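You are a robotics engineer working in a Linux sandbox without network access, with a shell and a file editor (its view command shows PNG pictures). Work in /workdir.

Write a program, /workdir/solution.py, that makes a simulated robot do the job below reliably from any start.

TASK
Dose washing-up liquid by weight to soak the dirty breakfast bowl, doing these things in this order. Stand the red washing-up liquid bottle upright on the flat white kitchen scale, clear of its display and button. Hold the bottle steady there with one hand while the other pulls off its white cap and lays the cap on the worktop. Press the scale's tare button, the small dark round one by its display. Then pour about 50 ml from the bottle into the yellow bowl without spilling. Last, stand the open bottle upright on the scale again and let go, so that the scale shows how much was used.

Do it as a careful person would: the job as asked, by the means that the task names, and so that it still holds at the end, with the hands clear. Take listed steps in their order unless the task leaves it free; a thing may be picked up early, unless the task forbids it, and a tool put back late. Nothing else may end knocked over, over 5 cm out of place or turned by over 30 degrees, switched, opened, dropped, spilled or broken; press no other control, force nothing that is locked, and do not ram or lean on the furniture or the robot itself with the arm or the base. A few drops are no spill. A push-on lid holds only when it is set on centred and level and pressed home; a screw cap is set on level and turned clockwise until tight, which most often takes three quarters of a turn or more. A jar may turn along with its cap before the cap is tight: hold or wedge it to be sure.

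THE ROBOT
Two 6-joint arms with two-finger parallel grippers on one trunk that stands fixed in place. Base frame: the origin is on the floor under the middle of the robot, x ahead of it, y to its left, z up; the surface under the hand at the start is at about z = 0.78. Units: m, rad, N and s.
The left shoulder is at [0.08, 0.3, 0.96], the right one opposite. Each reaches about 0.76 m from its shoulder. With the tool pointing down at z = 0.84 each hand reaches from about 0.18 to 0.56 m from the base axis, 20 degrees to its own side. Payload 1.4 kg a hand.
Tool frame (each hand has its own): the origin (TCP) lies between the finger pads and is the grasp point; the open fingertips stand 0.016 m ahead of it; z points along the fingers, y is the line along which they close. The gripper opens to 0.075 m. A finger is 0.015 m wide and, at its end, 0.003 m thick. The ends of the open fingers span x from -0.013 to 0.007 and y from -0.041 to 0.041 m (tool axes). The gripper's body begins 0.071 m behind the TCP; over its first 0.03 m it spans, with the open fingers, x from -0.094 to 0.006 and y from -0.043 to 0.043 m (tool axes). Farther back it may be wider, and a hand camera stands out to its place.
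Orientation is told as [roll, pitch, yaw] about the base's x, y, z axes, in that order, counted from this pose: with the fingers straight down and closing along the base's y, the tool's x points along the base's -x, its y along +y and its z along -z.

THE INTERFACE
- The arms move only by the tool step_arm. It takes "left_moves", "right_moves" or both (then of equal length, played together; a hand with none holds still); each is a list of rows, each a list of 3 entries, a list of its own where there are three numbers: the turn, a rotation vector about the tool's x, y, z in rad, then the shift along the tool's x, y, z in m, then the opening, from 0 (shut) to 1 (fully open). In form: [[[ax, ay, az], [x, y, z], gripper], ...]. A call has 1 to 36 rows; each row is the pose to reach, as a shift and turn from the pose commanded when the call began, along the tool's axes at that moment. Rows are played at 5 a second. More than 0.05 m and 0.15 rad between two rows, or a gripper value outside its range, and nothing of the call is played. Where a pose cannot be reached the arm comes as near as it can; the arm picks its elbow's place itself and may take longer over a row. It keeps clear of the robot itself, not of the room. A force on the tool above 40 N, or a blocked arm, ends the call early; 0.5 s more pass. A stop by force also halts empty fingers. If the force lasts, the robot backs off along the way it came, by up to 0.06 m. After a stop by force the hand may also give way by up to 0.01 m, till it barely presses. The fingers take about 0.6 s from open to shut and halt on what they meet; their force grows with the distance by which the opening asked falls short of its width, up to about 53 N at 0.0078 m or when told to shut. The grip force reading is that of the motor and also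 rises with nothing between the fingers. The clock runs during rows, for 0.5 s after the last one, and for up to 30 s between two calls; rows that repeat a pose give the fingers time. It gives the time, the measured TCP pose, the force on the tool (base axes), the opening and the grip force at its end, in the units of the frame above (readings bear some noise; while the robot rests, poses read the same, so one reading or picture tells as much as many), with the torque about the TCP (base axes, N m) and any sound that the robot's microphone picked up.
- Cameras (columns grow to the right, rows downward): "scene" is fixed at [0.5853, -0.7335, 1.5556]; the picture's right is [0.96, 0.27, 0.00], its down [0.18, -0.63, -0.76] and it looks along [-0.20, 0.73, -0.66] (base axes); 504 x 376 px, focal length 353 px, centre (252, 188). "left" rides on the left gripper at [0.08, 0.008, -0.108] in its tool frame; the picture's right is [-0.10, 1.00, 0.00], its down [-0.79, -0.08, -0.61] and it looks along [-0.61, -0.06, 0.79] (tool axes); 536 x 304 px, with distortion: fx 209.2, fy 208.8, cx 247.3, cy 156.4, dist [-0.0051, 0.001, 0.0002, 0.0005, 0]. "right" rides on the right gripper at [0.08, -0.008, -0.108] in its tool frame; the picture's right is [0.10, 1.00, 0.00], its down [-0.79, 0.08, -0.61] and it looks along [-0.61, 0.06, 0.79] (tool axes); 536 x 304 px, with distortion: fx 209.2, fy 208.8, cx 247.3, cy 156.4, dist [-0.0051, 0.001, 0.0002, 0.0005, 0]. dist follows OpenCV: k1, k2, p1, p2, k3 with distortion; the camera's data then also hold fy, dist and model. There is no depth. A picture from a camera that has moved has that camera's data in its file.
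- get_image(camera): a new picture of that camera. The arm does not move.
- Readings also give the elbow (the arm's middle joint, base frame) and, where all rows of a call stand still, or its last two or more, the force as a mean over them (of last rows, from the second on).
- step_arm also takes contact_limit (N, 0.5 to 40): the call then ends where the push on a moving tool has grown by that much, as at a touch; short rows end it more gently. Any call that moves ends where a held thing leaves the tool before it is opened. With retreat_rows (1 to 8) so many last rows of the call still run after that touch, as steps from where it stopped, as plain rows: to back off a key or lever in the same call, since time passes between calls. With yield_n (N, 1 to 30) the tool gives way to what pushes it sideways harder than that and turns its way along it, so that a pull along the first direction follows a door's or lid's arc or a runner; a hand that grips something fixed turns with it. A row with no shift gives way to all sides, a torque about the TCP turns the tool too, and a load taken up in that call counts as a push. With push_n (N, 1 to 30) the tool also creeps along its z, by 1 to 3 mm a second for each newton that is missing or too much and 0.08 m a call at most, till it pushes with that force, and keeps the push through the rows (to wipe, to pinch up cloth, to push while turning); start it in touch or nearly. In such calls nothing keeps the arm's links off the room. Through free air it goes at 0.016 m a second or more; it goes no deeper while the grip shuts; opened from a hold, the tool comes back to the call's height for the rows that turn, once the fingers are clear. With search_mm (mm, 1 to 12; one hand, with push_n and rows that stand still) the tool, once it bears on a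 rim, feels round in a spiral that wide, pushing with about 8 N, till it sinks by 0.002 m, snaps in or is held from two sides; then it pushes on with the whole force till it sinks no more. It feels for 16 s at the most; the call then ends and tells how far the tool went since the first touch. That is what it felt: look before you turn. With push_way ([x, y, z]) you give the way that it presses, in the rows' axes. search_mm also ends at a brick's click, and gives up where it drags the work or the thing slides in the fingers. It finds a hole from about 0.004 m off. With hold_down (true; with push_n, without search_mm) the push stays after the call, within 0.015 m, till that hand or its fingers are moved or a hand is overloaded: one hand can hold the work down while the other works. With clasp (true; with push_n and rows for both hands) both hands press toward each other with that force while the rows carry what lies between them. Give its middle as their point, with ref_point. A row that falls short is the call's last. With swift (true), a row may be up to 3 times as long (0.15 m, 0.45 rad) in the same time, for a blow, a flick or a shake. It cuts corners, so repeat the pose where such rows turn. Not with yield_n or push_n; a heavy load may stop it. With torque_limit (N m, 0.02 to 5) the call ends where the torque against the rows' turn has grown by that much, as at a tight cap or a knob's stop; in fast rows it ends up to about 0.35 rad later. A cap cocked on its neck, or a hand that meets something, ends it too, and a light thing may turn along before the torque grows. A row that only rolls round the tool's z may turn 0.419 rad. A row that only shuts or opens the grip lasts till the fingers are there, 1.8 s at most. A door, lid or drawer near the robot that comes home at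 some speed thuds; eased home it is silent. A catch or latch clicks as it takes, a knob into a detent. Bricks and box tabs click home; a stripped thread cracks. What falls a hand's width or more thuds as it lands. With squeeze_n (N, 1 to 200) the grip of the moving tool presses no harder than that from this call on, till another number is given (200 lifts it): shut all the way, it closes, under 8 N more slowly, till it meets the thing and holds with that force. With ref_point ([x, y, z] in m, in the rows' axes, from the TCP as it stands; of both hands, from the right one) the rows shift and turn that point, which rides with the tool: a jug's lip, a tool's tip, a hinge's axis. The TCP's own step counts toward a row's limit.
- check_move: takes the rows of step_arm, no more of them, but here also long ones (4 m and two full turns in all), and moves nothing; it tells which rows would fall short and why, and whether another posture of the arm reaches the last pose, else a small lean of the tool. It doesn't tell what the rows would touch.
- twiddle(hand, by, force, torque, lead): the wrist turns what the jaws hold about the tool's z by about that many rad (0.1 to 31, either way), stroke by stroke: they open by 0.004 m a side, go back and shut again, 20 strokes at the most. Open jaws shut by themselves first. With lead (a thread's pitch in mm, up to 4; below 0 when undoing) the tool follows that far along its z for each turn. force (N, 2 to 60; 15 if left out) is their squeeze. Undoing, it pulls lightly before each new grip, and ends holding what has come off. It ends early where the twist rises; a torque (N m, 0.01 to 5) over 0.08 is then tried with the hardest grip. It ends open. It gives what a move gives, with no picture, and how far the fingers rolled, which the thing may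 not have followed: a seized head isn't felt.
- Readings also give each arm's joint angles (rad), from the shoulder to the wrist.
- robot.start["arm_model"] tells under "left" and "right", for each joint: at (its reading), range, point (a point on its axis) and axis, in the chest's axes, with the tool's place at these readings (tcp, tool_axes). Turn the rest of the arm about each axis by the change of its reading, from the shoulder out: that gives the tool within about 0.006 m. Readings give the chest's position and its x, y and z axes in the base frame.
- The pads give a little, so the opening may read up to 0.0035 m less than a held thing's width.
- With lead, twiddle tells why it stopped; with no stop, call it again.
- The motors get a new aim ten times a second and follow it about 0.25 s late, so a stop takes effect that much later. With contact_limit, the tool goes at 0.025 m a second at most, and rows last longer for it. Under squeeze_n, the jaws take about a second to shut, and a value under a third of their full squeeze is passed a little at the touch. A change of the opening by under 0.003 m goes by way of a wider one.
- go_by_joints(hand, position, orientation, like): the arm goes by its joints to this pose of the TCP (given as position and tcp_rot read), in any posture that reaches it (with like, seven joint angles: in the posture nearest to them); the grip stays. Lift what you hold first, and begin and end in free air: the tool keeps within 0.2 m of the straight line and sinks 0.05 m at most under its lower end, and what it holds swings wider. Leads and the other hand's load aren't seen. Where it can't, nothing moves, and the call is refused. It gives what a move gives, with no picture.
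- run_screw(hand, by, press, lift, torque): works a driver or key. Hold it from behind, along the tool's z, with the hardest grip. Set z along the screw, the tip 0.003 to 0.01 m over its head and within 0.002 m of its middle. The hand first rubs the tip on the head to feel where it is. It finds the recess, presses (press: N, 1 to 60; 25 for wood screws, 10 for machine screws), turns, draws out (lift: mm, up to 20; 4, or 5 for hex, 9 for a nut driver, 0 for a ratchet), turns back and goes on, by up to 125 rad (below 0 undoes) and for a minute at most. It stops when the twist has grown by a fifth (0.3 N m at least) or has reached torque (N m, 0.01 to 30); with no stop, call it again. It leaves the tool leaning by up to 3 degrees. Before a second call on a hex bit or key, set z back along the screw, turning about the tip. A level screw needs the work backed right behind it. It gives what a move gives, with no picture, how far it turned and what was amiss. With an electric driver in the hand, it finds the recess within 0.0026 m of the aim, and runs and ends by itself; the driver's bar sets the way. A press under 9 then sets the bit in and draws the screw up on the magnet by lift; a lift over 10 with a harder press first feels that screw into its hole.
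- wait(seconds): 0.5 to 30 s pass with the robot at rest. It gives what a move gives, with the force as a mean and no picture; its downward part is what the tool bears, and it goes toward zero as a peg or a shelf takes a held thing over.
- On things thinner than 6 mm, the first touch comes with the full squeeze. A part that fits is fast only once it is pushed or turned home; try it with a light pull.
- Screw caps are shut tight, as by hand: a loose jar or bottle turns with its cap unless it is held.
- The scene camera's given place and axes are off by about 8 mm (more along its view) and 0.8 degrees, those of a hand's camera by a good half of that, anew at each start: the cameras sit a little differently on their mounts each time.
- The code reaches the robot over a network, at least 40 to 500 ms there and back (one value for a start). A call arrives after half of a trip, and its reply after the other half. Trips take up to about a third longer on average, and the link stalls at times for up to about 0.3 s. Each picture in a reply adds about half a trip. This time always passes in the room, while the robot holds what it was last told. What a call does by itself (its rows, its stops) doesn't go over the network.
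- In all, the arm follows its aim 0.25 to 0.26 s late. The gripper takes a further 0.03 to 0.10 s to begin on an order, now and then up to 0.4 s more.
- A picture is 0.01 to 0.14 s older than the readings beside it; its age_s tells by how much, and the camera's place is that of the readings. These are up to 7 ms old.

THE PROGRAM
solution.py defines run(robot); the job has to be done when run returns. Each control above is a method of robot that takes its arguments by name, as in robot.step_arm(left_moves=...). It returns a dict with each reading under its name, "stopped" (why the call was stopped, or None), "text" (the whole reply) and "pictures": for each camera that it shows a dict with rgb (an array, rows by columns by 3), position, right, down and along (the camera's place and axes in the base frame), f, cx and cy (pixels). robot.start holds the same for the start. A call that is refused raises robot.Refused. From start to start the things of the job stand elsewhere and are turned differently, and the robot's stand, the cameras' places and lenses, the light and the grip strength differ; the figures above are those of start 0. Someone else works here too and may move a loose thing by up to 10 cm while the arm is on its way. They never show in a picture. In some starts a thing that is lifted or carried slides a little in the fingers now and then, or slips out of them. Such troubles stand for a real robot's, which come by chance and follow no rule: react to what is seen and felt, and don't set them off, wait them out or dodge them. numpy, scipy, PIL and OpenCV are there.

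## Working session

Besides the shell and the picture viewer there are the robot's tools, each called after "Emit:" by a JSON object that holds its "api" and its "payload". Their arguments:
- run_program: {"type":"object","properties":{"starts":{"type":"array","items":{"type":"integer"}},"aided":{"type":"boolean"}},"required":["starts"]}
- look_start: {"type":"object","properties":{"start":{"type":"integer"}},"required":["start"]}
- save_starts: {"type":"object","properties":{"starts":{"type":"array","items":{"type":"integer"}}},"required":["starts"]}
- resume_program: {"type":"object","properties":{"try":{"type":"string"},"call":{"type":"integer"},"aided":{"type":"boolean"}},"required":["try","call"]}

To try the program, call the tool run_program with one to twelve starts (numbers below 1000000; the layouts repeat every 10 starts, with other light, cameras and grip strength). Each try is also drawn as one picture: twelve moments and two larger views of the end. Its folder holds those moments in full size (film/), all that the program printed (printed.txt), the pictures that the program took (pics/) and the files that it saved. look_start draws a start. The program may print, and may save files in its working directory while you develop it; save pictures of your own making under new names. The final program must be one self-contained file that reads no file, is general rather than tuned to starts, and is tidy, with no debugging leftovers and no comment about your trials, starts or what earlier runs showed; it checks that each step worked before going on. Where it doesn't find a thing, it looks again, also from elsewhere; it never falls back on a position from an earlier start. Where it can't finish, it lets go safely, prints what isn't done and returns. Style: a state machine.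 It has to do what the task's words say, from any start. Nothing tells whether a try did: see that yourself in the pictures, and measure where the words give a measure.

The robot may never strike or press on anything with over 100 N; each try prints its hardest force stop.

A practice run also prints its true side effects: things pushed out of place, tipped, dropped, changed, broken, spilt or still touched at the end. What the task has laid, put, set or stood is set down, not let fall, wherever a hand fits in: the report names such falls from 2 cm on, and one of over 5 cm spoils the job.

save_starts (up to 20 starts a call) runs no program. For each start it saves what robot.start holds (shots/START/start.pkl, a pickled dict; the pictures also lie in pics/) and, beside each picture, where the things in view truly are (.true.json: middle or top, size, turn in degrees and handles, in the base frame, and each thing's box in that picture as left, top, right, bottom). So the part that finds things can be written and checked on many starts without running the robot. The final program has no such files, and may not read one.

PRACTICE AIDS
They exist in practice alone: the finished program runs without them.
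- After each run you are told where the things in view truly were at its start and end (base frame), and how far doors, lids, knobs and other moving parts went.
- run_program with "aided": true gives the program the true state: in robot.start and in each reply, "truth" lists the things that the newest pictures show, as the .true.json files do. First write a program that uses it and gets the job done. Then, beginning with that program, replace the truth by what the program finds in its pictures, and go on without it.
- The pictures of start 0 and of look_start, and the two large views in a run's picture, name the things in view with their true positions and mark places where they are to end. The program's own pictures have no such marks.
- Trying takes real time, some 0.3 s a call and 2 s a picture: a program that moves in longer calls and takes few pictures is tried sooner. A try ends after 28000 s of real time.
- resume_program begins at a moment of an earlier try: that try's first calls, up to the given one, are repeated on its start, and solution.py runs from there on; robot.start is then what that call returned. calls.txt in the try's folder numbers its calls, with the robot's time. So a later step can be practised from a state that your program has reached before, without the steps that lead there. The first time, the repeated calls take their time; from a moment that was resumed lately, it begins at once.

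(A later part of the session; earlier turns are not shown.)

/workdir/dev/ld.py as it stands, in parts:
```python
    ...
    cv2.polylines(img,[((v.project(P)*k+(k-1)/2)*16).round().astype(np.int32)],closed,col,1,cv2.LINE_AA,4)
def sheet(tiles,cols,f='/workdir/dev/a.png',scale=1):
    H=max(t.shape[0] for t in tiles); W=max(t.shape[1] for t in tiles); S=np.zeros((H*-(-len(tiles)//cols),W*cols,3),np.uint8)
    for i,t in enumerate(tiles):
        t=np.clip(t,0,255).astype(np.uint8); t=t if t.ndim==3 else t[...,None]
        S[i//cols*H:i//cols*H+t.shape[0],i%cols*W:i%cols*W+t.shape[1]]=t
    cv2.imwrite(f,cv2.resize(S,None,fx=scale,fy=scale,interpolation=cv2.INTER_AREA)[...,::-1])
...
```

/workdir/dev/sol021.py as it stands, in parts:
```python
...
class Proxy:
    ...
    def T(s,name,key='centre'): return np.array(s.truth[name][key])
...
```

Emit:
{"api": "run_program", "payload": {"starts": [120,121,122,123,124,125,126,127,128,129,131,134], "aided": false}}

```text
start 120: the program ran to its end; ended at 306 s after 202 calls; force stops 0; side effects: none; picture: runs/022_start120/film.png
truly, at the start (base frame, m): washing-up liquid bottle middle [0.498, 0.271, 0.885], turned -137.0 degrees; kitchen scale pan top [0.64, -0.022, 0.798], turned 0.0 degrees; kitchen scale tare button middle [0.695, -0.126, 0.799], slid to -0.0 (shut 0.0, open 0.002); breakfast bowl middle [0.514, -0.326, 0.814], turned -119.0 degrees; washing-up liquid cap middle [0.498, 0.271, 0.985], turned -137.0 degrees; apple middle [0.68, -0.32, 0.813], turned -90.0 degrees; kitchen scale middle [0.64, -0.04, 0.789], turned 0.0 degrees; top pan unit pan drawer middle [0.679, -0.47, 0.668], slid to 0.0 (shut 0.0, open 0.595); lid middle [0.695, -0.56, 0.839], turned -90.0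 degrees; food box middle [0.695, -0.56, 0.81], turned -90.0 degrees; tea bag middle [0.72, 0.295, 0.791]; saucer middle [0.72, 0.295, 0.79], turned -90.0 degrees; plastic cup middle [0.69, 0.48, 0.83], turned -90.0 degrees; rice cooker heat dial middle [0.783, -0.5, 0.832], turned to 210.0 degrees (shut 210.0, open 0.0); teaspoon middle [0.7, 0.405, 0.787], turned 6.0 degrees
truly, at the end (base frame, m): washing-up liquid bottle middle [0.648, -0.018, 0.903], turned -141.0 degrees; kitchen scale pan top [0.64, -0.022, 0.798], turned 0.0 degrees; kitchen scale tare button middle [0.695, -0.126, 0.799], slid to -0.0 (shut 0.0, open 0.002); breakfast bowl middle [0.514, -0.326, 0.814], turned -119.0 degrees; washing-up liquid cap middle [0.464, -0.068, 0.789], turned -179.0 degrees
truly, parts that move: kitchen scale tare button slides from 0 (shut) to 2 (open) mm: -0 at the start, -0 to 1.2 on the way, -0 at the end; top pan unit pan drawer slides from 0 (shut) to 595 (open) mm: 0 at the start, 0 to 0 on the way, 0 at the end; rice cooker heat dial turns from 210 (shut) to 0 (open) degrees: 210 at the start, 210 to 210 on the way, 210 at the end; syrup pump slides from 0 (shut) to 14 (open) mm: -0 at the start, -0 to -0 on the way, -0 at the end; top cutlery unit drawer slides from 0 (shut) to 595 (open) mm: 0 at the start, 0 to 0 on the way, 0 at the end; dial turns from 0 (shut) to 355 (open) degrees: 0 at the start, 0 to 0 on the way, 0 at the end
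Done: the scale shows that 51 g were used.

start 121: the program ran to its end; ended at 320 s after 208 calls; force stops 0; side effects: none; picture: runs/022_start121/film.png
truly, at the start (base frame, m): washing-up liquid bottle middle [0.398, 0.266, 0.885], turned 131.0 degrees; kitchen scale pan top [0.54, -0.022, 0.798], turned 0.0 degrees; kitchen scale tare button middle [0.595, -0.126, 0.799], slid to -0.0 (shut 0.0, open 0.002); breakfast bowl middle [0.335, -0.252, 0.814], turned -2.0 degrees; washing-up liquid cap middle [0.398, 0.266, 0.985], turned 131.0 degrees; tea bag middle [0.62, 0.295, 0.791]; saucer middle [0.62, 0.295, 0.79], turned -90.0 degrees; teaspoon middle [0.6, 0.405, 0.787], turned 6.0 degrees; apple middle [0.58, -0.32, 0.813], turned -90.0 degrees; plastic cup middle [0.59, 0.48, 0.83], turned -90.0 degrees; syrup pump middle [0.701, 0.47, 0.967], slid to -0.0 (shut 0.0, open 0.014); chocolate syrup bottle middle [0.715, 0.47, 0.86], turned 0.0 degrees; teapot middle [0.805, 0.31, 0.839], turned -65.0 degrees; teapot lid middle [0.807, 0.307, 0.909], turned -65.0 degrees; kitchen scale middle [0.54, -0.04, 0.789], turned 0.0 degrees; lid middle [0.595, -0.56, 0.839], turned -90.0 degrees
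truly, at the end (base frame, m): washing-up liquid bottle middle [0.547, -0.019, 0.903], turned 126.0 degrees; kitchen scale pan top [0.54, -0.022, 0.798], turned 0.0 degrees; kitchen scale tare button middle [0.595, -0.126, 0.799], slid to -0.0 (shut 0.0, open 0.002); breakfast bowl middle [0.335, -0.252, 0.814], turned -2.0 degrees; washing-up liquid cap middle [0.385, -0.047, 0.789], turned 89.0 degrees
truly, parts that move: kitchen scale tare button slides from 0 (shut) to 2 (open) mm: -0 at the start, -0 to 1 on the way, -0 at the end; syrup pump slides from 0 (shut) to 14 (open) mm: -0 at the start, -0 to -0 on the way, -0 at the end; dial turns from 0 (shut) to 355 (open) degrees: 0 at the start, 0 to 0 on the way, 0 at the end; rice cooker heat dial turns from 210 (shut) to 0 (open) degrees: 210 at the start, 210 to 210 on the way, 210 at the end
Done: the scale shows that 54 g were used.

start 122: the program ran to its end; ended at 297 s after 213 calls; force stops 0; side effects: none; picture: runs/022_start122/film.png
truly, at the start (base frame, m): washing-up liquid bottle middle [0.436, 0.319, 0.885], turned 62.0 degrees; kitchen scale pan top [0.59, 0.028, 0.798], turned 0.0 degrees; breakfast bowl middle [0.487, -0.276, 0.814], turned 77.0 degrees; apple middle [0.63, -0.27, 0.813], turned -90.0 degrees; washing-up liquid cap middle [0.436, 0.319, 0.985], turned 62.0 degrees; lid middle [0.645, -0.51, 0.839], turned -90.0 degrees; food box middle [0.645, -0.51, 0.81], turned -90.0 degrees; rice cooker heat dial middle [0.733, -0.45, 0.832], turned to 210.0 degrees (shut 210.0, open 0.0); plastic cup middle [0.64, 0.53, 0.83], turned -90.0 degrees; kitchen scale middle [0.59, 0.01, 0.789], turned 0.0 degrees; mug middle [0.65, 0.69, 0.827],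 turned -100.0 degrees; top cutlery unit drawer middle [0.629, 0.583, 0.668], slid to 0.0 (shut 0.0, open 0.595); teaspoon middle [0.65, 0.455, 0.787], turned 6.0 degrees
truly, at the end (base frame, m): washing-up liquid bottle middle [0.594, 0.033, 0.903], turned 58.0 degrees; kitchen scale pan top [0.59, 0.028, 0.798], turned 0.0 degrees; kitchen scale tare button middle [0.645, -0.076, 0.799], slid to -0.0 (shut 0.0, open 0.002); breakfast bowl middle [0.487, -0.276, 0.814], turned 77.0 degrees; washing-up liquid cap middle [0.431, 0.004, 0.789], turned 36.0 degrees
truly, parts that move: rice cooker heat dial turns from 210 (shut) to 0 (open) degrees: 210 at the start, 210 to 210 on the way, 210 at the end; top cutlery unit drawer slides from 0 (shut) to 595 (open) mm: 0 at the start, 0 to 0 on the way, 0 at the end; top pan unit pan drawer slides from 0 (shut) to 595 (open) mm: 0 at the start, 0 to 0 on the way, 0 at the end; syrup pump slides from 0 (shut) to 14 (open) mm: -0 at the start, -0 to -0 on the way, -0 at the end; dial turns from 0 (shut) to 355 (open) degrees: 0 at the start, 0 to 0 on the way, 0 at the end; crockery cupboard door turns from 0 (shut) to 90 (open) degrees: 0 at the start, 0 to 0 on the way, 0 at the end; kitchen scale tare button slides from 0 (shut) to 2 (open) mm: -0 at the start, -0 to 1.4 on the way, -0 at the end
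Setback in tare: the scale's display and button are not where they were
Setback in weigh: the scale's display and button are not where they were
Done: the scale shows that 50 g were used.

start 123: the program ran to its end; ended at 286 s after 207 calls; force stops 0; side effects: none; picture: runs/022_start123/film.png
truly, at the start (base frame, m): washing-up liquid bottle middle [0.45, 0.284, 0.885], turned -15.0 degrees; kitchen scale pan top [0.54, 0.028, 0.798], turned 0.0 degrees; kitchen scale tare button middle [0.595, -0.076, 0.799], slid to -0.0 (shut 0.0, open 0.002); breakfast bowl middle [0.424, -0.259, 0.814], turned -176.0 degrees; washing-up liquid cap middle [0.45, 0.284, 0.985], turned -15.0 degrees; apple middle [0.58, -0.27, 0.813], turned -90.0 degrees; lid middle [0.595, -0.51, 0.839], turned -90.0 degrees; food box middle [0.595, -0.51, 0.81], turned -90.0 degrees; rice cooker heat dial middle [0.683, -0.45, 0.832], turned to 210.0 degrees (shut 210.0, open 0.0); tea bag middle [0.62, 0.345, 0.791]; saucer middle [0.62, 0.345, 0.79], turned -90.0 degrees; kitchen scale middle [0.54, 0.01, 0.789], turned 0.0 degrees; teaspoon middle [0.6, 0.455, 0.787], turned 6.0 degrees; plastic cup middle [0.59, 0.53, 0.83], turned -90.0 degrees; rice cooker middle [0.813, -0.45, 0.875], turned -90.0 degrees; rice cooker lid middle [0.813, -0.45, 0.995], turned -90.0 degrees
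truly, at the end (base frame, m): washing-up liquid bottle middle [0.543, 0.034, 0.903], turned -21.0 degrees; kitchen scale pan top [0.54, 0.028, 0.798], turned 0.0 degrees; kitchen scale tare button middle [0.595, -0.076, 0.799], slid to -0.0 (shut 0.0, open 0.002); breakfast bowl middle [0.424, -0.259, 0.814], turned -176.0 degrees; washing-up liquid cap middle [0.388, 0.0, 0.789], turned -66.0 degrees
truly, parts that move: kitchen scale tare button slides from 0 (shut) to 2 (open) mm: -0 at the start, -0 to 1.1 on the way, -0 at the end; rice cooker heat dial turns from 210 (shut) to 0 (open) degrees: 210 at the start, 210 to 210 on the way, 210 at the end; syrup pump slides from 0 (shut) to 14 (open) mm: -0 at the start, -0 to -0 on the way, -0 at the end; dial turns from 0 (shut) to 355 (open) degrees: 0 at the start, 0 to 0 on the way, 0 at the end; crockery cupboard door turns from 0 (shut) to 90 (open) degrees: 0 at the start, 0 to 0 on the way, 0 at the end
Done: the scale shows that 54 g were used.

start 124: the program ran to its end; ended at 277 s after 215 calls; force stops 0; side effects: none; picture: runs/022_start124/film.png
truly, at the start (base frame, m): washing-up liquid bottle middle [0.476, 0.284, 0.885], turned -67.0 degrees; kitchen scale pan top [0.64, 0.028, 0.798], turned 0.0 degrees; kitchen scale tare button middle [0.695, -0.076, 0.799], slid to -0.0 (shut 0.0, open 0.002); breakfast bowl middle [0.436, -0.183, 0.814], turned 100.0 degrees; washing-up liquid cap middle [0.476, 0.284, 0.985], turned -67.0 degrees; apple middle [0.68, -0.27, 0.813], turned -90.0 degrees; lid middle [0.695, -0.51, 0.839], turned -90.0 degrees; food box middle [0.695, -0.51, 0.81], turned -90.0 degrees; top pan unit pan drawer middle [0.679, -0.42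, 0.668], slid to 0.0 (shut 0.0, open 0.595); kitchen scale middle [0.64, 0.01, 0.789], turned 0.0 degrees; rice cooker heat dial middle [0.783, -0.45, 0.832], turned to 210.0 degrees (shut 210.0, open 0.0); tea bag middle [0.72, 0.345, 0.791]; saucer middle [0.72, 0.345, 0.79], turned -90.0 degrees
truly, at the end (base frame, m): washing-up liquid bottle middle [0.647, 0.034, 0.903], turned -80.0 degrees; kitchen scale pan top [0.64, 0.028, 0.798], turned 0.0 degrees; kitchen scale tare button middle [0.695, -0.076, 0.799], slid to -0.0 (shut 0.0, open 0.002); breakfast bowl middle [0.436, -0.183, 0.814], turned 100.0 degrees; washing-up liquid cap middle [0.475, 0.036, 0.789], turned -82.0 degrees
truly, parts that move: kitchen scale tare button slides from 0 (shut) to 2 (open) mm: -0 at the start, -0 to 1.6 on the way, -0 at the end; top pan unit pan drawer slides from 0 (shut) to 595 (open) mm: 0 at the start, 0 to 0 on the way, 0 at the end; rice cooker heat dial turns from 210 (shut) to 0 (open) degrees: 210 at the start, 210 to 210 on the way, 210 at the end; top cutlery unit drawer slides from 0 (shut) to 595 (open) mm: 0 at the start, 0 to 0 on the way, 0 at the end; syrup pump slides from 0 (shut) to 14 (open) mm: -0 at the start, -0 to -0 on the way, -0 at the end; dial turns from 0 (shut) to 355 (open) degrees: 0 at the start, 0 to 0 on the way, 0 at the end; crockery cupboard door turns from 0 (shut) to 90 (open) degrees: 0 at the start, 0 to 0 on the way, 0 at the end
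Done: the scale shows that 50 g were used.

start 125: the program ran to its end; ended at 285 s after 212 calls; force stops 0; side effects: none; picture: runs/022_start125/film.png
truly, at the start (base frame, m): washing-up liquid bottle middle [0.485, 0.211, 0.885], turned -136.0 degrees; kitchen scale pan top [0.64, -0.022, 0.798], turned 0.0 degrees; kitchen scale tare button middle [0.695, -0.126, 0.799], slid to -0.0 (shut 0.0, open 0.002); breakfast bowl middle [0.54, -0.287, 0.814], turned -84.0 degrees; washing-up liquid cap middle [0.485, 0.211, 0.985], turned -136.0 degrees; apple middle [0.68, -0.32, 0.813], turned -90.0 degrees; kitchen scale middle [0.64, -0.04, 0.789], turned 0.0 degrees; top pan unit pan drawer middle [0.679, -0.47, 0.668], slid to 0.0 (shut 0.0, open 0.595); lid middle [0.695, -0.56, 0.839], turned -90.0 degrees; food box middle [0.695, -0.56, 0.81], turned -90.0 degrees; tea bag middle [0.72, 0.295, 0.791]; saucer middle [0.72, 0.295, 0.79], turned -90.0 degrees; plastic cup middle [0.69, 0.48, 0.83], turned -90.0 degrees; rice cooker heat dial middle [0.783, -0.5, 0.832], turned to 210.0 degrees (shut 210.0, open 0.0); teaspoon middle [0.7, 0.405, 0.787], turned 6.0 degrees
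truly, at the end (base frame, m): washing-up liquid bottle middle [0.649, -0.021, 0.903], turned -142.0 degrees; kitchen scale pan top [0.64, -0.022, 0.798], turned 0.0 degrees; kitchen scale tare button middle [0.695, -0.126, 0.799], slid to -0.0 (shut 0.0, open 0.002); breakfast bowl middle [0.54, -0.287, 0.814], turned -84.0 degrees; washing-up liquid cap middle [0.479, -0.041, 0.789], turned 147.0 degrees
truly, parts that move: kitchen scale tare button slides from 0 (shut) to 2 (open) mm: -0 at the start, -0 to 1 on the way, -0 at the end; top pan unit pan drawer slides from 0 (shut) to 595 (open) mm: 0 at the start, 0 to 0 on the way, 0 at the end; rice cooker heat dial turns from 210 (shut) to 0 (open) degrees: 210 at the start, 210 to 210 on the way, 210 at the end; top cutlery unit drawer slides from 0 (shut) to 595 (open) mm: 0 at the start, 0 to 0 on the way, 0 at the end; syrup pump slides from 0 (shut) to 14 (open) mm: -0 at the start, -0 to -0 on the way, -0 at the end; dial turns from 0 (shut) to 355 (open) degrees: 0 at the start, 0 to 0 on the way, 0 at the end
Done: the scale shows that 48 g were used.

start 126: the program ran to its end; ended at 286 s after 208 calls; force stops 0; side effects: none; picture: runs/022_start126/film.png
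truly, at the start (base frame, m): washing-up liquid bottle middle [0.471, 0.287, 0.885], turned 136.0 degrees; kitchen scale pan top [0.54, 0.028, 0.798], turned 0.0 degrees; kitchen scale tare button middle [0.595, -0.076, 0.799], slid to -0.0 (shut 0.0, open 0.002); breakfast bowl middle [0.448, -0.214, 0.814], turned -6.0 degrees; washing-up liquid cap middle [0.471, 0.287, 0.985], turned 136.0 degrees; apple middle [0.58, -0.27, 0.813], turned -90.0 degrees; lid middle [0.595, -0.51, 0.839], turned -90.0 degrees; food box middle [0.595, -0.51, 0.81], turned -90.0 degrees; rice cooker heat dial middle [0.683, -0.45, 0.832], turned to 210.0 degrees (shut 210.0, open 0.0); saucer middle [0.62, 0.345, 0.79], turned -90.0 degrees; kitchen scale middle [0.54, 0.01, 0.789], turned 0.0 degrees; plastic cup middle [0.59, 0.53, 0.83], turned -90.0 degrees; rice cooker middle [0.813, -0.45, 0.875], turned -90.0 degrees
truly, at the end (base frame, m): washing-up liquid bottle middle [0.554, 0.034, 0.903], turned 115.0 degrees; kitchen scale pan top [0.54, 0.028, 0.798], turned 0.0 degrees; kitchen scale tare button middle [0.595, -0.076, 0.799], slid to -0.0 (shut 0.0, open 0.002); breakfast bowl middle [0.448, -0.214, 0.814], turned -6.0 degrees; washing-up liquid cap middle [0.388, -0.003, 0.789], turned 102.0 degrees
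truly, parts that move: kitchen scale tare button slides from 0 (shut) to 2 (open) mm: -0 at the start, -0 to 1.5 on the way, -0 at the end; rice cooker heat dial turns from 210 (shut) to 0 (open) degrees: 210 at the start, 210 to 210 on the way, 210 at the end; syrup pump slides from 0 (shut) to 14 (open) mm: -0 at the start, -0 to -0 on the way, -0 at the end; dial turns from 0 (shut) to 355 (open) degrees: 0 at the start, 0 to 0 on the way, 0 at the end
Done: the scale shows that 52 g were used.

start 127: the program ran to its end; ended at 274 s after 208 calls; force stops 0; side effects: none; picture: runs/022_start127/film.png
truly, at the start (base frame, m): washing-up liquid bottle middle [0.403, 0.222, 0.885], turned 36.0 degrees; kitchen scale pan top [0.59, 0.028, 0.798], turned 0.0 degrees; kitchen scale tare button middle [0.645, -0.076, 0.799], slid to -0.0 (shut 0.0, open 0.002); breakfast bowl middle [0.482, -0.293, 0.814], turned -103.0 degrees; washing-up liquid cap middle [0.403, 0.222, 0.985], turned 36.0 degrees; tea bag middle [0.67, 0.345, 0.791]; saucer middle [0.67, 0.345, 0.79], turned -90.0 degrees; apple middle [0.63, -0.27, 0.813], turned -90.0 degrees; teaspoon middle [0.65, 0.455, 0.787], turned 6.0 degrees; plastic cup middle [0.64, 0.53, 0.83], turned -90.0 degrees; kitchen scale middle [0.59, 0.01, 0.789], turned 0.0 degrees; lid middle [0.645, -0.51, 0.839], turned -90.0 degrees; food box middle [0.645, -0.51, 0.81], turned -90.0 degrees; chocolate syrup bottle middle [0.765, 0.52, 0.86], turned 0.0 degrees; measuring jug middle [0.83, 0.15, 0.852], turned -60.0 degrees; teapot lid middle [0.857, 0.357, 0.909], turned -65.0 degrees
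truly, at the end (base frame, m): washing-up liquid bottle middle [0.596, 0.034, 0.903], turned 48.0 degrees; kitchen scale pan top [0.59, 0.028, 0.798], turned 0.0 degrees; kitchen scale tare button middle [0.645, -0.076, 0.799], slid to -0.0 (shut 0.0, open 0.002); breakfast bowl middle [0.482, -0.293, 0.814], turned -103.0 degrees; washing-up liquid cap middle [0.433, 0.017, 0.789], turned 13.0 degrees
truly, parts that move: kitchen scale tare button slides from 0 (shut) to 2 (open) mm: -0 at the start, -0 to 0.8 on the way, -0 at the end; rice cooker heat dial turns from 210 (shut) to 0 (open) degrees: 210 at the start, 210 to 210 on the way, 210 at the end; top pan unit pan drawer slides from 0 (shut) to 595 (open) mm: 0 at the start, 0 to 0 on the way, 0 at the end; dial turns from 0 (shut) to 355 (open) degrees: 0 at the start, 0 to 0 on the way, 0 at the end
Done: the scale shows that 52 g were used.

start 128: the program ran to its end; ended at 278 s after 197 calls; force stops 0; side effects: none; picture: runs/022_start128/film.png
truly, at the start (base frame, m): washing-up liquid bottle middle [0.444, 0.301, 0.885], turned -97.0 degrees; kitchen scale pan top [0.59, 0.078, 0.798], turned 0.0 degrees; kitchen scale tare button middle [0.645, -0.026, 0.799], slid to -0.0 (shut 0.0, open 0.002); breakfast bowl middle [0.436, -0.174, 0.814], turned 144.0 degrees; apple middle [0.63, -0.22, 0.813], turned -90.0 degrees; lid middle [0.645, -0.46, 0.839], turned -90.0 degrees; food box middle [0.645, -0.46, 0.81], turned -90.0 degrees; washing-up liquid cap middle [0.444, 0.301, 0.985], turned -97.0 degrees; rice cooker heat dial middle [0.733, -0.4, 0.832], turned to 210.0 degrees (shut 210.0, open 0.0); plastic cup middle [0.64, 0.58, 0.83], turned -90.0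 degrees; kitchen scale middle [0.59, 0.06, 0.789], turned 0.0 degrees; teaspoon middle [0.65, 0.505, 0.787], turned 6.0 degrees; mug middle [0.65, 0.74, 0.827], turned -100.0 degrees; top cutlery unit drawer middle [0.629, 0.633, 0.668], slid to 0.0 (shut 0.0, open 0.595)
truly, at the end (base frame, m): washing-up liquid bottle middle [0.595, 0.083, 0.903], turned -95.0 degrees; kitchen scale pan top [0.59, 0.078, 0.798], turned 0.0 degrees; kitchen scale tare button middle [0.645, -0.026, 0.799], slid to -0.0 (shut 0.0, open 0.002); breakfast bowl middle [0.436, -0.174, 0.814], turned 144.0 degrees; washing-up liquid cap middle [0.431, 0.046, 0.789], turned -121.0 degrees
truly, parts that move: kitchen scale tare button slides from 0 (shut) to 2 (open) mm: -0 at the start, -0 to 1.5 on the way, -0 at the end; rice cooker heat dial turns from 210 (shut) to 0 (open) degrees: 210 at the start, 210 to 210 on the way, 210 at the end; top cutlery unit drawer slides from 0 (shut) to 595 (open) mm: 0 at the start, 0 to 0 on the way, 0 at the end; top pan unit pan drawer slides from 0 (shut) to 595 (open) mm: 0 at the start, 0 to 0 on the way, 0 at the end; syrup pump slides from 0 (shut) to 14 (open) mm: -0 at the start, -0 to -0 on the way, -0 at the end; dial turns from 0 (shut) to 355 (open) degrees: 0 at the start, 0 to 0 on the way, 0 at the end; crockery cupboard door turns from 0 (shut) to 90 (open) degrees: 0 at the start, 0 to 0 on the way, 0 at the end
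Done: the scale shows that 52 g were used.

start 129: the program ran to its end; ended at 334 s after 202 calls; force stops 0; side effects: none; picture: runs/022_start129/film.png
truly, at the start (base frame, m): washing-up liquid bottle middle [0.558, 0.229, 0.885], turned 62.0 degrees; kitchen scale pan top [0.64, -0.022, 0.798], turned 0.0 degrees; kitchen scale tare button middle [0.695, -0.126, 0.799], slid to -0.0 (shut 0.0, open 0.002); breakfast bowl middle [0.488, -0.33, 0.814], turned -16.0 degrees; washing-up liquid cap middle [0.558, 0.229, 0.985], turned 62.0 degrees; apple middle [0.68, -0.32, 0.813], turned -90.0 degrees; tea bag middle [0.72, 0.295, 0.791]; saucer middle [0.72, 0.295, 0.79], turned -90.0 degrees; plastic cup middle [0.69, 0.48, 0.83], turned -90.0 degrees; teaspoon middle [0.7, 0.405, 0.787], turned 6.0 degrees; kitchen scale middle [0.64, -0.04, 0.789], turned 0.0 degrees; lid middle [0.695, -0.56, 0.839], turned -90.0 degrees; food box middle [0.695, -0.56, 0.81], turned -90.0 degrees; rice cooker heat dial middle [0.783, -0.5, 0.832], turned to 210.0 degrees (shut 210.0, open 0.0); syrup pump middle [0.801, 0.47, 0.967], slid to -0.0 (shut 0.0, open 0.014)
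truly, at the end (base frame, m): washing-up liquid bottle middle [0.647, -0.021, 0.903], turned 42.0 degrees; kitchen scale pan top [0.64, -0.022, 0.798], turned 0.0 degrees; kitchen scale tare button middle [0.695, -0.126, 0.799], slid to -0.0 (shut 0.0, open 0.002); breakfast bowl middle [0.488, -0.33, 0.814], turned -16.0 degrees; washing-up liquid cap middle [0.471, -0.042, 0.789], turned -1.0 degrees
truly, parts that move: kitchen scale tare button slides from 0 (shut) to 2 (open) mm: -0 at the start, -0 to 1.2 on the way, -0 at the end; rice cooker heat dial turns from 210 (shut) to 0 (open) degrees: 210 at the start, 210 to 210 on the way, 210 at the end; syrup pump slides from 0 (shut) to 14 (open) mm: -0 at the start, -0 to -0 on the way, -0 at the end; top pan unit pan drawer slides from 0 (shut) to 595 (open) mm: 0 at the start, 0 to 0 on the way, 0 at the end; top cutlery unit drawer slides from 0 (shut) to 595 (open) mm: 0 at the start, 0 to 0 on the way, 0 at the end; dial turns from 0 (shut) to 355 (open) degrees: 0 at the start, 0 to 0 on the way, 0 at the end; crockery cupboard door turns from 0 (shut) to 90 (open) degrees: 0 at the start, 0 to 0 on the way, 0 at the end
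Done: the scale shows that 48 g were used.

start 131: the program ran to its end; ended at 262 s after 196 calls; force stops 0; side effects: none; picture: runs/022_start131/film.png
truly, at the start (base frame, m): washing-up liquid bottle middle [0.398, 0.266, 0.885], turned 131.0 degrees; kitchen scale pan top [0.54, -0.022, 0.798], turned 0.0 degrees; kitchen scale tare button middle [0.595, -0.126, 0.799], slid to -0.0 (shut 0.0, open 0.002); breakfast bowl middle [0.335, -0.252, 0.814], turned -2.0 degrees; washing-up liquid cap middle [0.398, 0.266, 0.985], turned 131.0 degrees; tea bag middle [0.62, 0.295, 0.791]; saucer middle [0.62, 0.295, 0.79], turned -90.0 degrees; teaspoon middle [0.6, 0.405, 0.787], turned 6.0 degrees; apple middle [0.58, -0.32, 0.813], turned -90.0 degrees; plastic cup middle [0.59, 0.48, 0.83], turned -90.0 degrees; syrup pump middle [0.701, 0.47, 0.967], slid to -0.0 (shut 0.0, open 0.014); chocolate syrup bottle middle [0.715, 0.47, 0.86], turned 0.0 degrees; teapot middle [0.805, 0.31, 0.839], turned -65.0 degrees; teapot lid middle [0.807, 0.307, 0.909], turned -65.0 degrees; kitchen scale middle [0.54, -0.04, 0.789], turned 0.0 degrees; lid middle [0.595, -0.56, 0.839], turned -90.0 degrees
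truly, at the end (base frame, m): washing-up liquid bottle middle [0.541, -0.019, 0.903], turned 123.0 degrees; kitchen scale pan top [0.54, -0.022, 0.798], turned 0.0 degrees; kitchen scale tare button middle [0.595, -0.126, 0.799], slid to -0.0 (shut 0.0, open 0.002); breakfast bowl middle [0.335, -0.252, 0.814], turned -2.0 degrees; washing-up liquid cap middle [0.387, -0.039, 0.789], turned 93.0 degrees
truly, parts that move: kitchen scale tare button slides from 0 (shut) to 2 (open) mm: -0 at the start, -0 to 1.1 on the way, -0 at the end; syrup pump slides from 0 (shut) to 14 (open) mm: -0 at the start, -0 to -0 on the way, -0 at the end; dial turns from 0 (shut) to 355 (open) degrees: 0 at the start, 0 to 0 on the way, 0 at the end; rice cooker heat dial turns from 210 (shut) to 0 (open) degrees: 210 at the start, 210 to 210 on the way, 210 at the end
Done: the scale shows that 50 g were used.

start 134: the program ran to its end; ended at 387 s after 229 calls; force stops 0; side effects: none; picture: runs/022_start134/film.png
truly, at the start (base frame, m): washing-up liquid bottle middle [0.476, 0.284, 0.885], turned -67.0 degrees; kitchen scale pan top [0.64, 0.028, 0.798], turned 0.0 degrees; kitchen scale tare button middle [0.695, -0.076, 0.799], slid to -0.0 (shut 0.0, open 0.002); breakfast bowl middle [0.436, -0.183, 0.814], turned 100.0 degrees; washing-up liquid cap middle [0.476, 0.284, 0.985], turned -67.0 degrees; apple middle [0.68, -0.27, 0.813], turned -90.0 degrees; lid middle [0.695, -0.51, 0.839], turned -90.0 degrees; food box middle [0.695, -0.51, 0.81], turned -90.0 degrees; top pan unit pan drawer middle [0.679, -0.42, 0.668], slid to 0.0 (shut 0.0, open 0.595); kitchen scale middle [0.64, 0.01, 0.789], turned 0.0 degrees; rice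 cooker heat dial middle [0.783, -0.45, 0.832], turned to 210.0 degrees (shut 210.0, open 0.0); tea bag middle [0.72, 0.345, 0.791]; saucer middle [0.72, 0.345, 0.79], turned -90.0 degrees
truly, at the end (base frame, m): washing-up liquid bottle middle [0.642, 0.031, 0.903], turned -65.0 degrees; kitchen scale pan top [0.64, 0.028, 0.798], turned 0.0 degrees; kitchen scale tare button middle [0.695, -0.076, 0.799], slid to -0.0 (shut 0.0, open 0.002); breakfast bowl middle [0.436, -0.183, 0.814], turned 100.0 degrees; washing-up liquid cap middle [0.486, 0.029, 0.789], turned -66.0 degrees
truly, parts that move: kitchen scale tare button slides from 0 (shut) to 2 (open) mm: -0 at the start, -0 to 1.5 on the way, -0 at the end; top pan unit pan drawer slides from 0 (shut) to 595 (open) mm: 0 at the start, 0 to 0 on the way, 0 at the end; rice cooker heat dial turns from 210 (shut) to 0 (open) degrees: 210 at the start, 210 to 210 on the way, 210 at the end; syrup pump slides from 0 (shut) to 14 (open) mm: -0 at the start, -0 to -0 on the way, -0 at the end; top cutlery unit drawer slides from 0 (shut) to 595 (open) mm: 0 at the start, 0 to 0 on the way, 0 at the end; dial turns from 0 (shut) to 355 (open) degrees: 0 at the start, 0 to 0 on the way, 0 at the end
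Setback in carry_to_bowl: stopped in row 9 (right hand): the held thing left the tool; the commanded pose is now the measured one
Done: the scale shows that 53 g were used.
```

```bash
cd /workdir && ls runs/022_start134 runs/022_start134/film && ls runs/022_start134/pics | tail -8 && cat runs/022_start134/pics/$(ls runs/022_start134/pics | grep json | tail -1) && cut -c1-200 runs/022_start134/calls.txt | sed -n 100,135p
```

```text
runs/022_start134:
calls.txt
film
film.png
pics
printed.txt
solution.py

runs/022_start134/film:
00_0s.png
01_20s.png
02_47s.png
03_66s.png
04_90s.png
05_128s.png
06_164s.png
07_209s.png
08_240s.png
09_299s.png
10_365s.png
11_387s.png
252_scene.json
252_scene.png
256_right.json
256_right.png
258_right.json
258_right.png
261_right.json
261_right.png
{"position": [0.5047, -0.0536, 0.8986], "right": [0.2773, 0.7151, 0.6416], "down": [0.0312, -0.6743, 0.7379], "along": [0.9603, -0.1847, -0.2093], "f": 209.2, "cx": 247.3, "cy": 156.4, "fy": 208.8, "dist": [-0.0051, 0.001, 0.0002, 0.0005, 0], "model": "radial", "age_s": 0.027}100 157.5 s step_arm
101 158.6 s step_arm
102 159.7 s step_arm
103 160.1 s get_image
104 162.8 s step_arm
105 164.0 s step_arm
106 164.4 s get_image
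107 169.7 s step_arm
108 172.1 s step_arm
109 172.4 s get_image
110 174.4 s step_arm
111 174.7 s get_image
112 176.8 s step_arm
113 177.9 s step_arm
114 178.2 s get_image
115 179.8 s step_arm
116 180.8 s step_arm
117 181.2 s get_image
118 183.2 s step_arm
119 185.0 s step_arm
120 185.4 s get_image
121 188.5 s step_arm
122 188.9 s get_image
123 191.0 s step_arm
124 194.4 s step_arm
125 198.1 s step_arm
126 198.4 s get_image
127 202.1 s step_arm
128 203.5 s step_arm
129 203.9 s get_image
130 205.8 s step_arm
131 206.2 s get_image
132 208.4 s step_arm
133 209.4 s step_arm
134 209.9 s get_image
135 211.4 s step_arm
```

View /workdir/runs/022_start134/film.png

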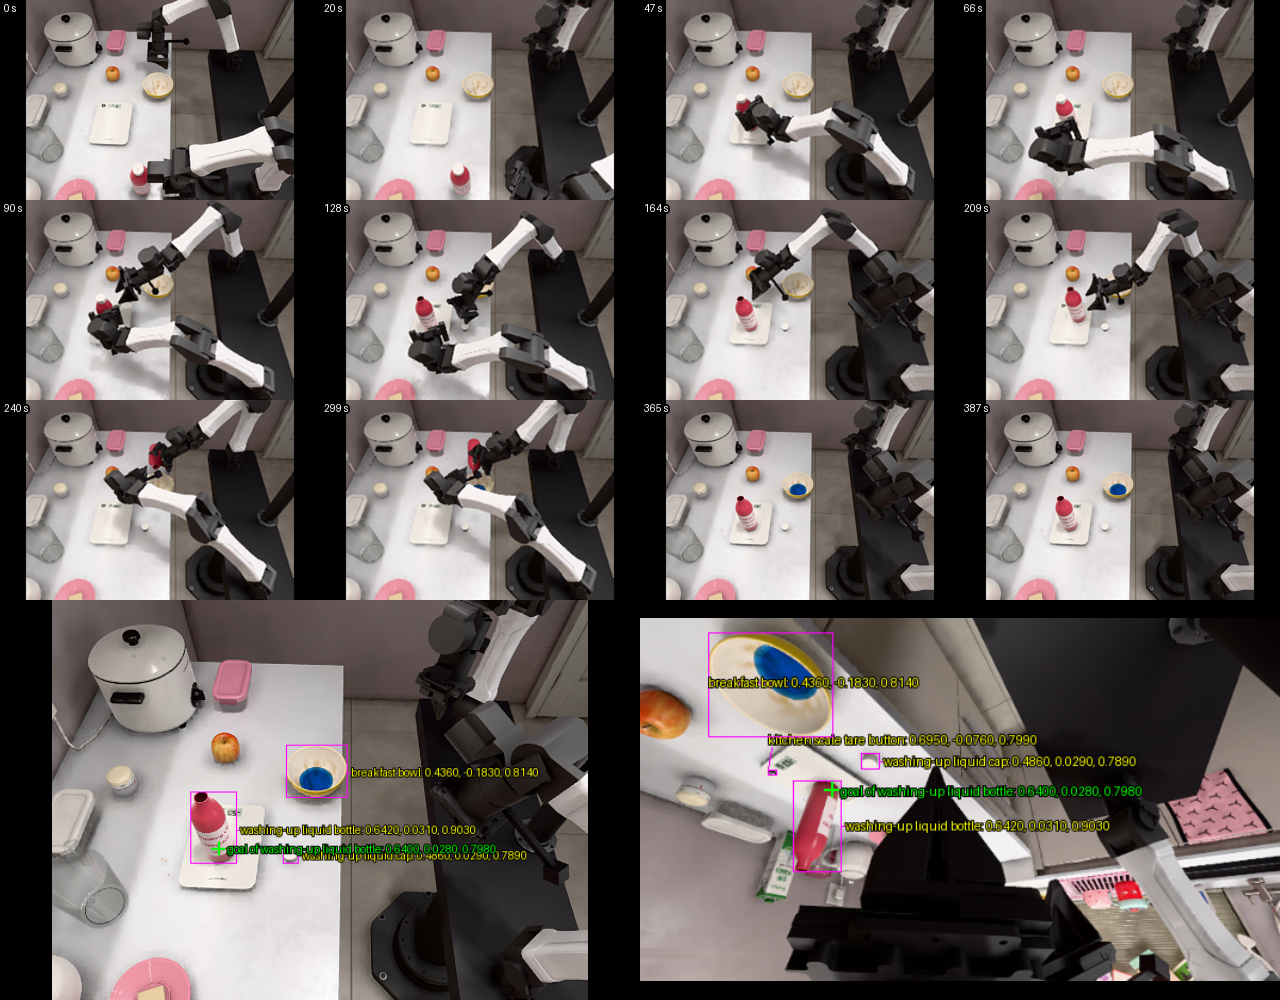

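```bash
cd /workdir && ls runs/022_start134/pics | grep png | tr '\n' ' '; cat > dev/pv.py <<'E'
import sys,glob,cv2,numpy as np
cols,scale=int(sys.argv[1]),float(sys.argv[2]); T=[]
for a in sys.argv[3:]:
    r,ids=a.split(':')
    for i in ids.split(','):
        f=glob.glob(f'/workdir/runs/{r}/pics/{int(i):03d}_*.png')[0]; im=cv2.imread(f); im=cv2.resize(im,None,fx=scale,fy=scale,interpolation=cv2.INTER_CUBIC)
        cv2.putText(im,r+' '+f.split('/')[-1],(3,14),0,.5,(255,0,0),1); T.append(im)
H=max(t.shape[0] for t in T);W=max(t.shape[1] for t in T);S=np.zeros((H*-(-len(T)//cols),W*cols,3),np.uint8)
for i,t in enumerate(T): S[i//cols*H:i//cols*H+t.shape[0],i%cols*W:i%cols*W+t.shape[1]]=t
cv2.imwrite('/workdir/dev/a.png',S)
E
echo; grep -c get_image runs/022_start134/calls.txt; grep -n get_image runs/022_start134/calls.txt | awk '{print NR":"$1"@"$2}' | tr '\n' ' '; echo; ls runs/022_start122/pics | grep png | tr '\n' ' '
```

```text
000_left.png 000_right.png 000_scene.png 003_left.png 007_right.png 011_scene.png 014_left.png 016_left.png 018_left.png 022_left.png 027_scene.png 029_scene.png 031_scene.png 046_scene.png 048_left.png 051_left.png 053_left.png 057_left.png 066_right.png 068_right.png 072_right.png 076_right.png 085_scene.png 109_right.png 112_right.png 124_right.png 128_right.png 131_right.png 134_right.png 137_right.png 140_right.png 144_scene.png 146_scene.png 150_scene.png 153_right.png 155_right.png 159_right.png 162_right.png 165_scene.png 167_scene.png 169_scene.png 170_right.png 173_left.png 177_left.png 179_left.png 181_left.png 183_left.png 185_left.png 188_left.png 190_left.png 192_left.png 194_left.png 197_left.png 199_left.png 201_left.png 203_left.png 207_left.png 210_left.png 213_left.png 217_left.png 220_left.png 223_left.png 227_left.png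 230_left.png 235_right.png 236_scene.png 238_scene.png 252_scene.png 256_right.png 258_right.png 261_right.png 
68
1:3:3@4.5 2:6:6@9.8 3:9:9@13.8 4:11:11@20.4 5:13:13@22.7 6:15:15@25.3 7:18:18@28.3 8:22:22@33.0 9:24:24@35.9 10:26:26@41.0 11:38:38@59.7 12:40:40@64.5 13:42:42@66.8 14:44:44@69.6 15:47:47@72.9 16:54:54@83.5 17:56:56@86.5 18:59:59@91.2 19:62:62@95.5 20:70:70@106.8 21:90:90@142.5 22:92:92@146.5 23:103:103@160.1 24:106:106@164.4 25:109:109@172.4 26:111:111@174.7 27:114:114@178.2 28:117:117@181.2 29:120:120@185.4 30:122:122@188.9 31:126:126@198.4 32:129:129@203.9 33:131:131@206.2 34:134:134@209.9 35:137:137@212.8 36:140:140@217.4 37:142:142@220.9 38:144:144@226.1 39:145:145@226.8 40:148:148@235.9 41:151:151@240.4 42:153:153@243.6 43:155:155@246.7 44:157:157@249.8 45:159:159@253.0 46:161:161@256.1 47:163:163@259.3 48:165:165@262.4 49:167:167@265.6 50:169:169@268.7 51:171:171@271.9 52:173:173@275.0 53:175:175@278.2 54:178:178@284.2 55:181:181@290.3 56:184:184@296.3 57:187:187@302.4 58:190:190@308.4 59:193:193@314.4 60:196:196@320.6 61:199:199@326.7 62:203:203@338.0 63:204:204@338.7 64:206:206@343.7 65:219:219@365.1 66:223:223@372.4 67:225:225@376.3 68:228:228@381.0 
000_left.png 000_right.png 000_scene.png 004_left.png 007_right.png 011_scene.png 014_left.png 016_left.png 019_left.png 023_left.png 026_scene.png 028_scene.png 030_scene.png 043_scene.png 045_left.png 048_left.png 050_left.png 054_left.png 063_right.png 065_right.png 069_right.png 071_right.png 080_scene.png 104_right.png 107_scene.png 110_right.png 113_right.png 123_right.png 125_right.png 129_right.png 131_right.png 135_right.png 140_right.png 144_scene.png 146_scene.png 149_scene.png 150_right.png 153_left.png 157_left.png 159_left.png 161_left.png 164_left.png 166_left.png 168_left.png 170_left.png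 172_left.png 175_left.png 177_left.png 179_left.png 181_left.png 183_left.png 186_left.png 189_left.png 192_left.png 196_left.png 199_left.png 203_left.png 206_left.png 211_right.png 212_scene.png 214_scene.png 227_scene.png 231_right.png 233_scene.png 236_right.png 238_right.png 241_right.png 
```

```bash
cd /workdir && python3 dev/pv.py 2 1.4 022_start134:144,146,150,165
```

```text
(no output)
```

View /workdir/dev/a.png

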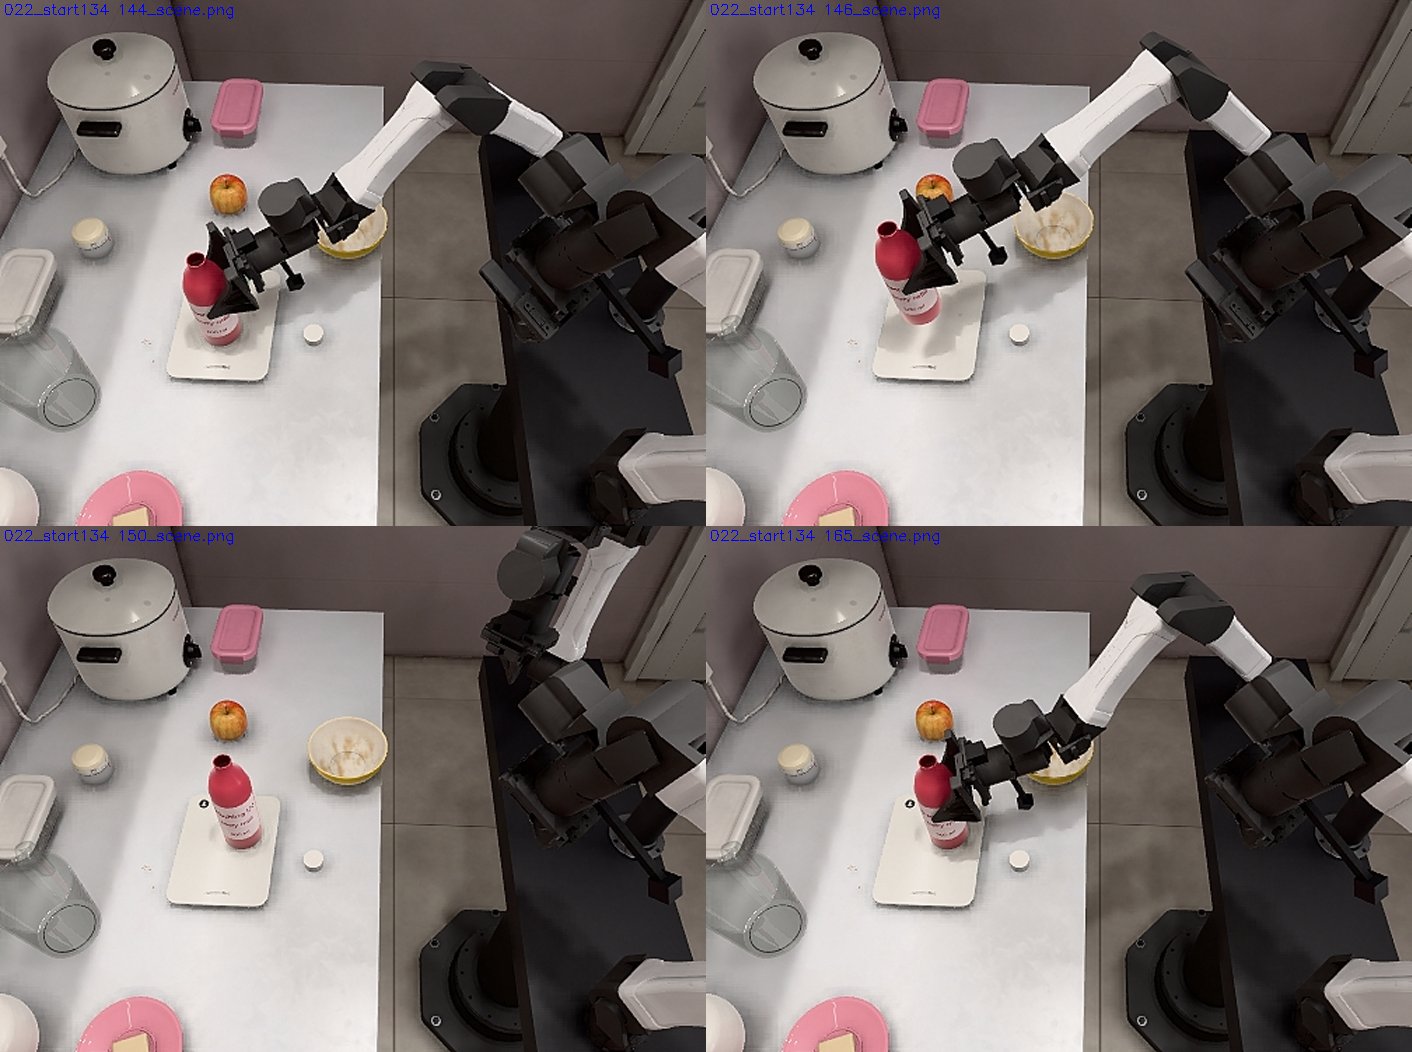

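```bash
cd /workdir && python3 dev/pv.py 2 1.4 022_start122:104,110,231,236
```

```text
(no output)
```

View /workdir/dev/a.png

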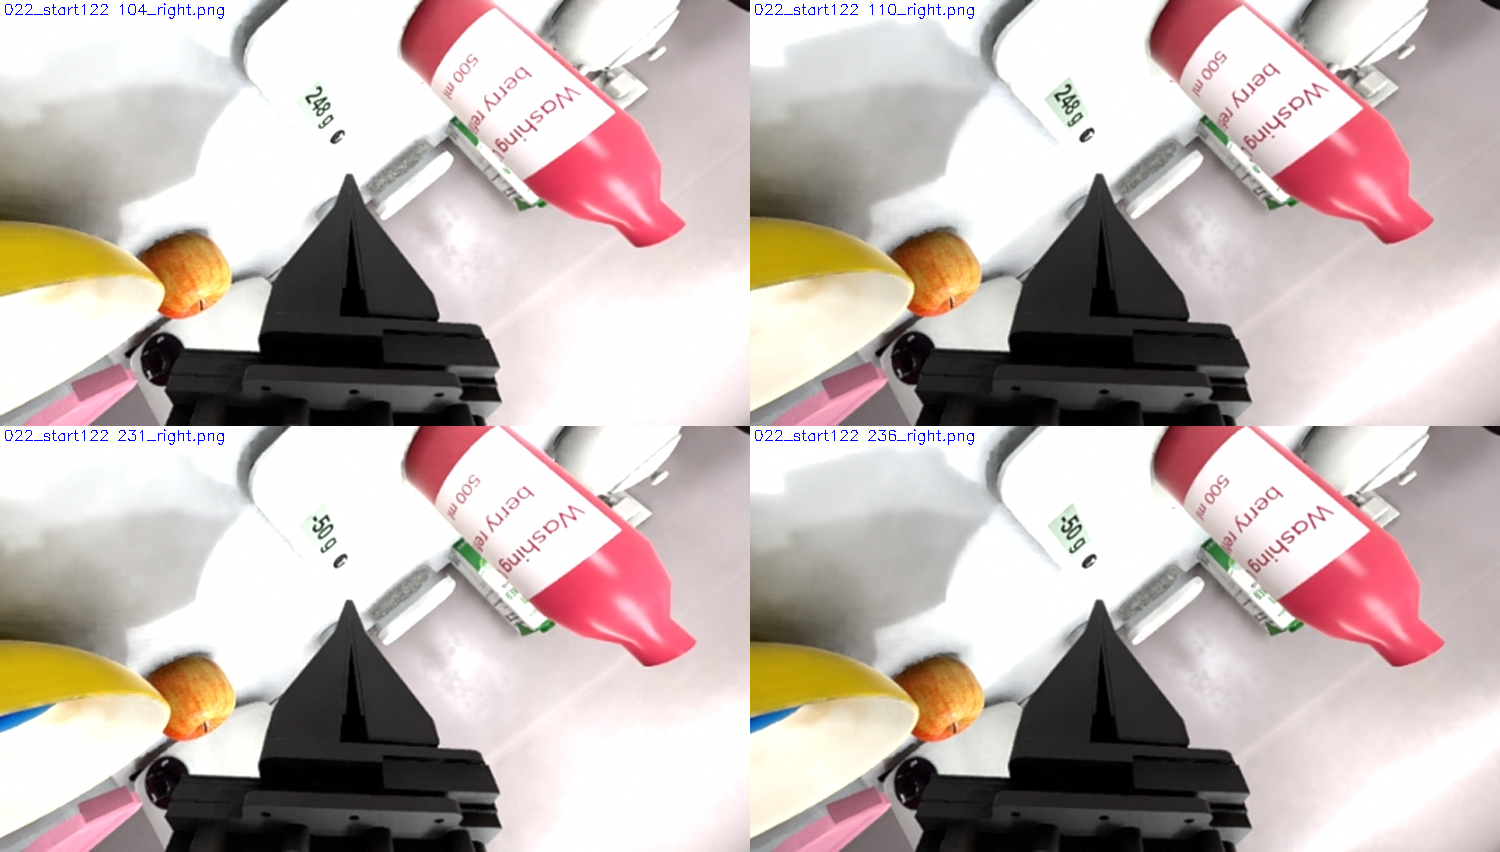

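```bash
cd /workdir && cat > dev/t71.py <<'E'
import glob,cv2,numpy as np
for r in sorted(glob.glob('runs/022_*')):
    L=sorted(glob.glob(r+'/pics/*_left.png'))[10:]; R=sorted(glob.glob(r+'/pics/*_right.png'))
    print(r[-3:],'L',[int(cv2.imread(f).mean()) for f in L[:8]],'R',[int(cv2.imread(f).mean()) for f in R], 'sat',[int(100*(cv2.imread(f).min(2)>250).mean()) for f in R[6:10]+R[-3:]])
E
python3 dev/t71.py; python3 dev/pv.py 3 1 022_start122:113,123,125,238,241,0
```

```text
120 L [129, 130, 125, 124, 121, 118, 136, 121] R [153, 122, 124, 109, 119, 117, 152, 151, 143, 147, 136, 129, 129, 120, 95, 106, 148, 140, 156] sat [0, 0, 0, 0, 0, 0, 0]
121 L [118, 119, 115, 120, 115, 118, 119, 114] R [148, 127, 118, 123, 115, 115, 138, 149, 146, 133, 120, 110, 130, 117, 104, 108, 146, 152, 145] sat [0, 0, 0, 0, 0, 0, 0]
122 L [110, 109, 109, 105, 121, 106, 104, 100] R [177, 148, 143, 152, 145, 147, 191, 177, 186, 181, 185, 169, 161, 165, 159, 142, 146, 190, 178, 179, 185] sat [32, 19, 24, 23, 20, 19, 28]
123 L [129, 125, 125, 128, 137, 124, 127, 133] R [142, 128, 128, 116, 116, 107, 142, 145, 152, 155, 142, 133, 133, 133, 117, 106, 147, 156, 142] sat [0, 1, 1, 1, 0, 3, 0]
124 L [128, 126, 127, 123, 111, 110, 113, 125] R [149, 129, 121, 111, 108, 101, 157, 145, 144, 148, 131, 117, 128, 123, 119, 121, 156, 149, 152] sat [0, 0, 0, 0, 0, 0, 0]
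125 L [133, 124, 125, 121, 122, 116, 121, 111] R [152, 137, 123, 138, 117, 123, 155, 153, 131, 127, 141, 130, 126, 130, 103, 100, 155, 153, 141] sat [2, 4, 0, 0, 2, 6, 0]
126 L [126, 117, 114, 110, 116, 116, 111, 110] R [139, 120, 107, 114, 116, 106, 134, 132, 137, 131, 120, 125, 116, 119, 101, 105, 128, 132, 129] sat [0, 0, 0, 0, 0, 0, 0]
127 L [133, 138, 130, 127, 130, 124, 123, 118] R [143, 116, 106, 110, 101, 109, 138, 133, 139, 157, 125, 113, 119, 123, 105, 95, 136, 128, 146] sat [0, 0, 0, 0, 0, 0, 0]
128 L [119, 116, 122, 123, 109, 120, 122, 115] R [154, 132, 128, 124, 117, 116, 157, 136, 131, 146, 127, 133, 129, 131, 116, 116, 145, 136, 154] sat [0, 0, 0, 0, 0, 0, 3]
129 L [128, 118, 119, 122, 114, 120, 114, 112] R [128, 119, 125, 112, 113, 112, 156, 137, 137, 148, 114, 124, 129, 126, 102, 105, 156, 139, 140] sat [0, 0, 0, 0, 0, 0, 0]
131 L [122, 119, 115, 115, 117, 111, 110, 117] R [162, 128, 111, 121, 124, 111, 152, 151, 142, 148, 122, 124, 131, 124, 114, 112, 146, 167, 148] sat [0, 0, 0, 0, 0, 3, 0]
134 L [127, 125, 123, 124, 115, 115, 105, 118] R [133, 116, 108, 94, 99, 84, 148, 134, 146, 133, 124, 109, 113, 119, 123, 105, 104, 113, 109, 107, 153, 139, 139] sat [0, 0, 4, 0, 0, 0, 0]
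```

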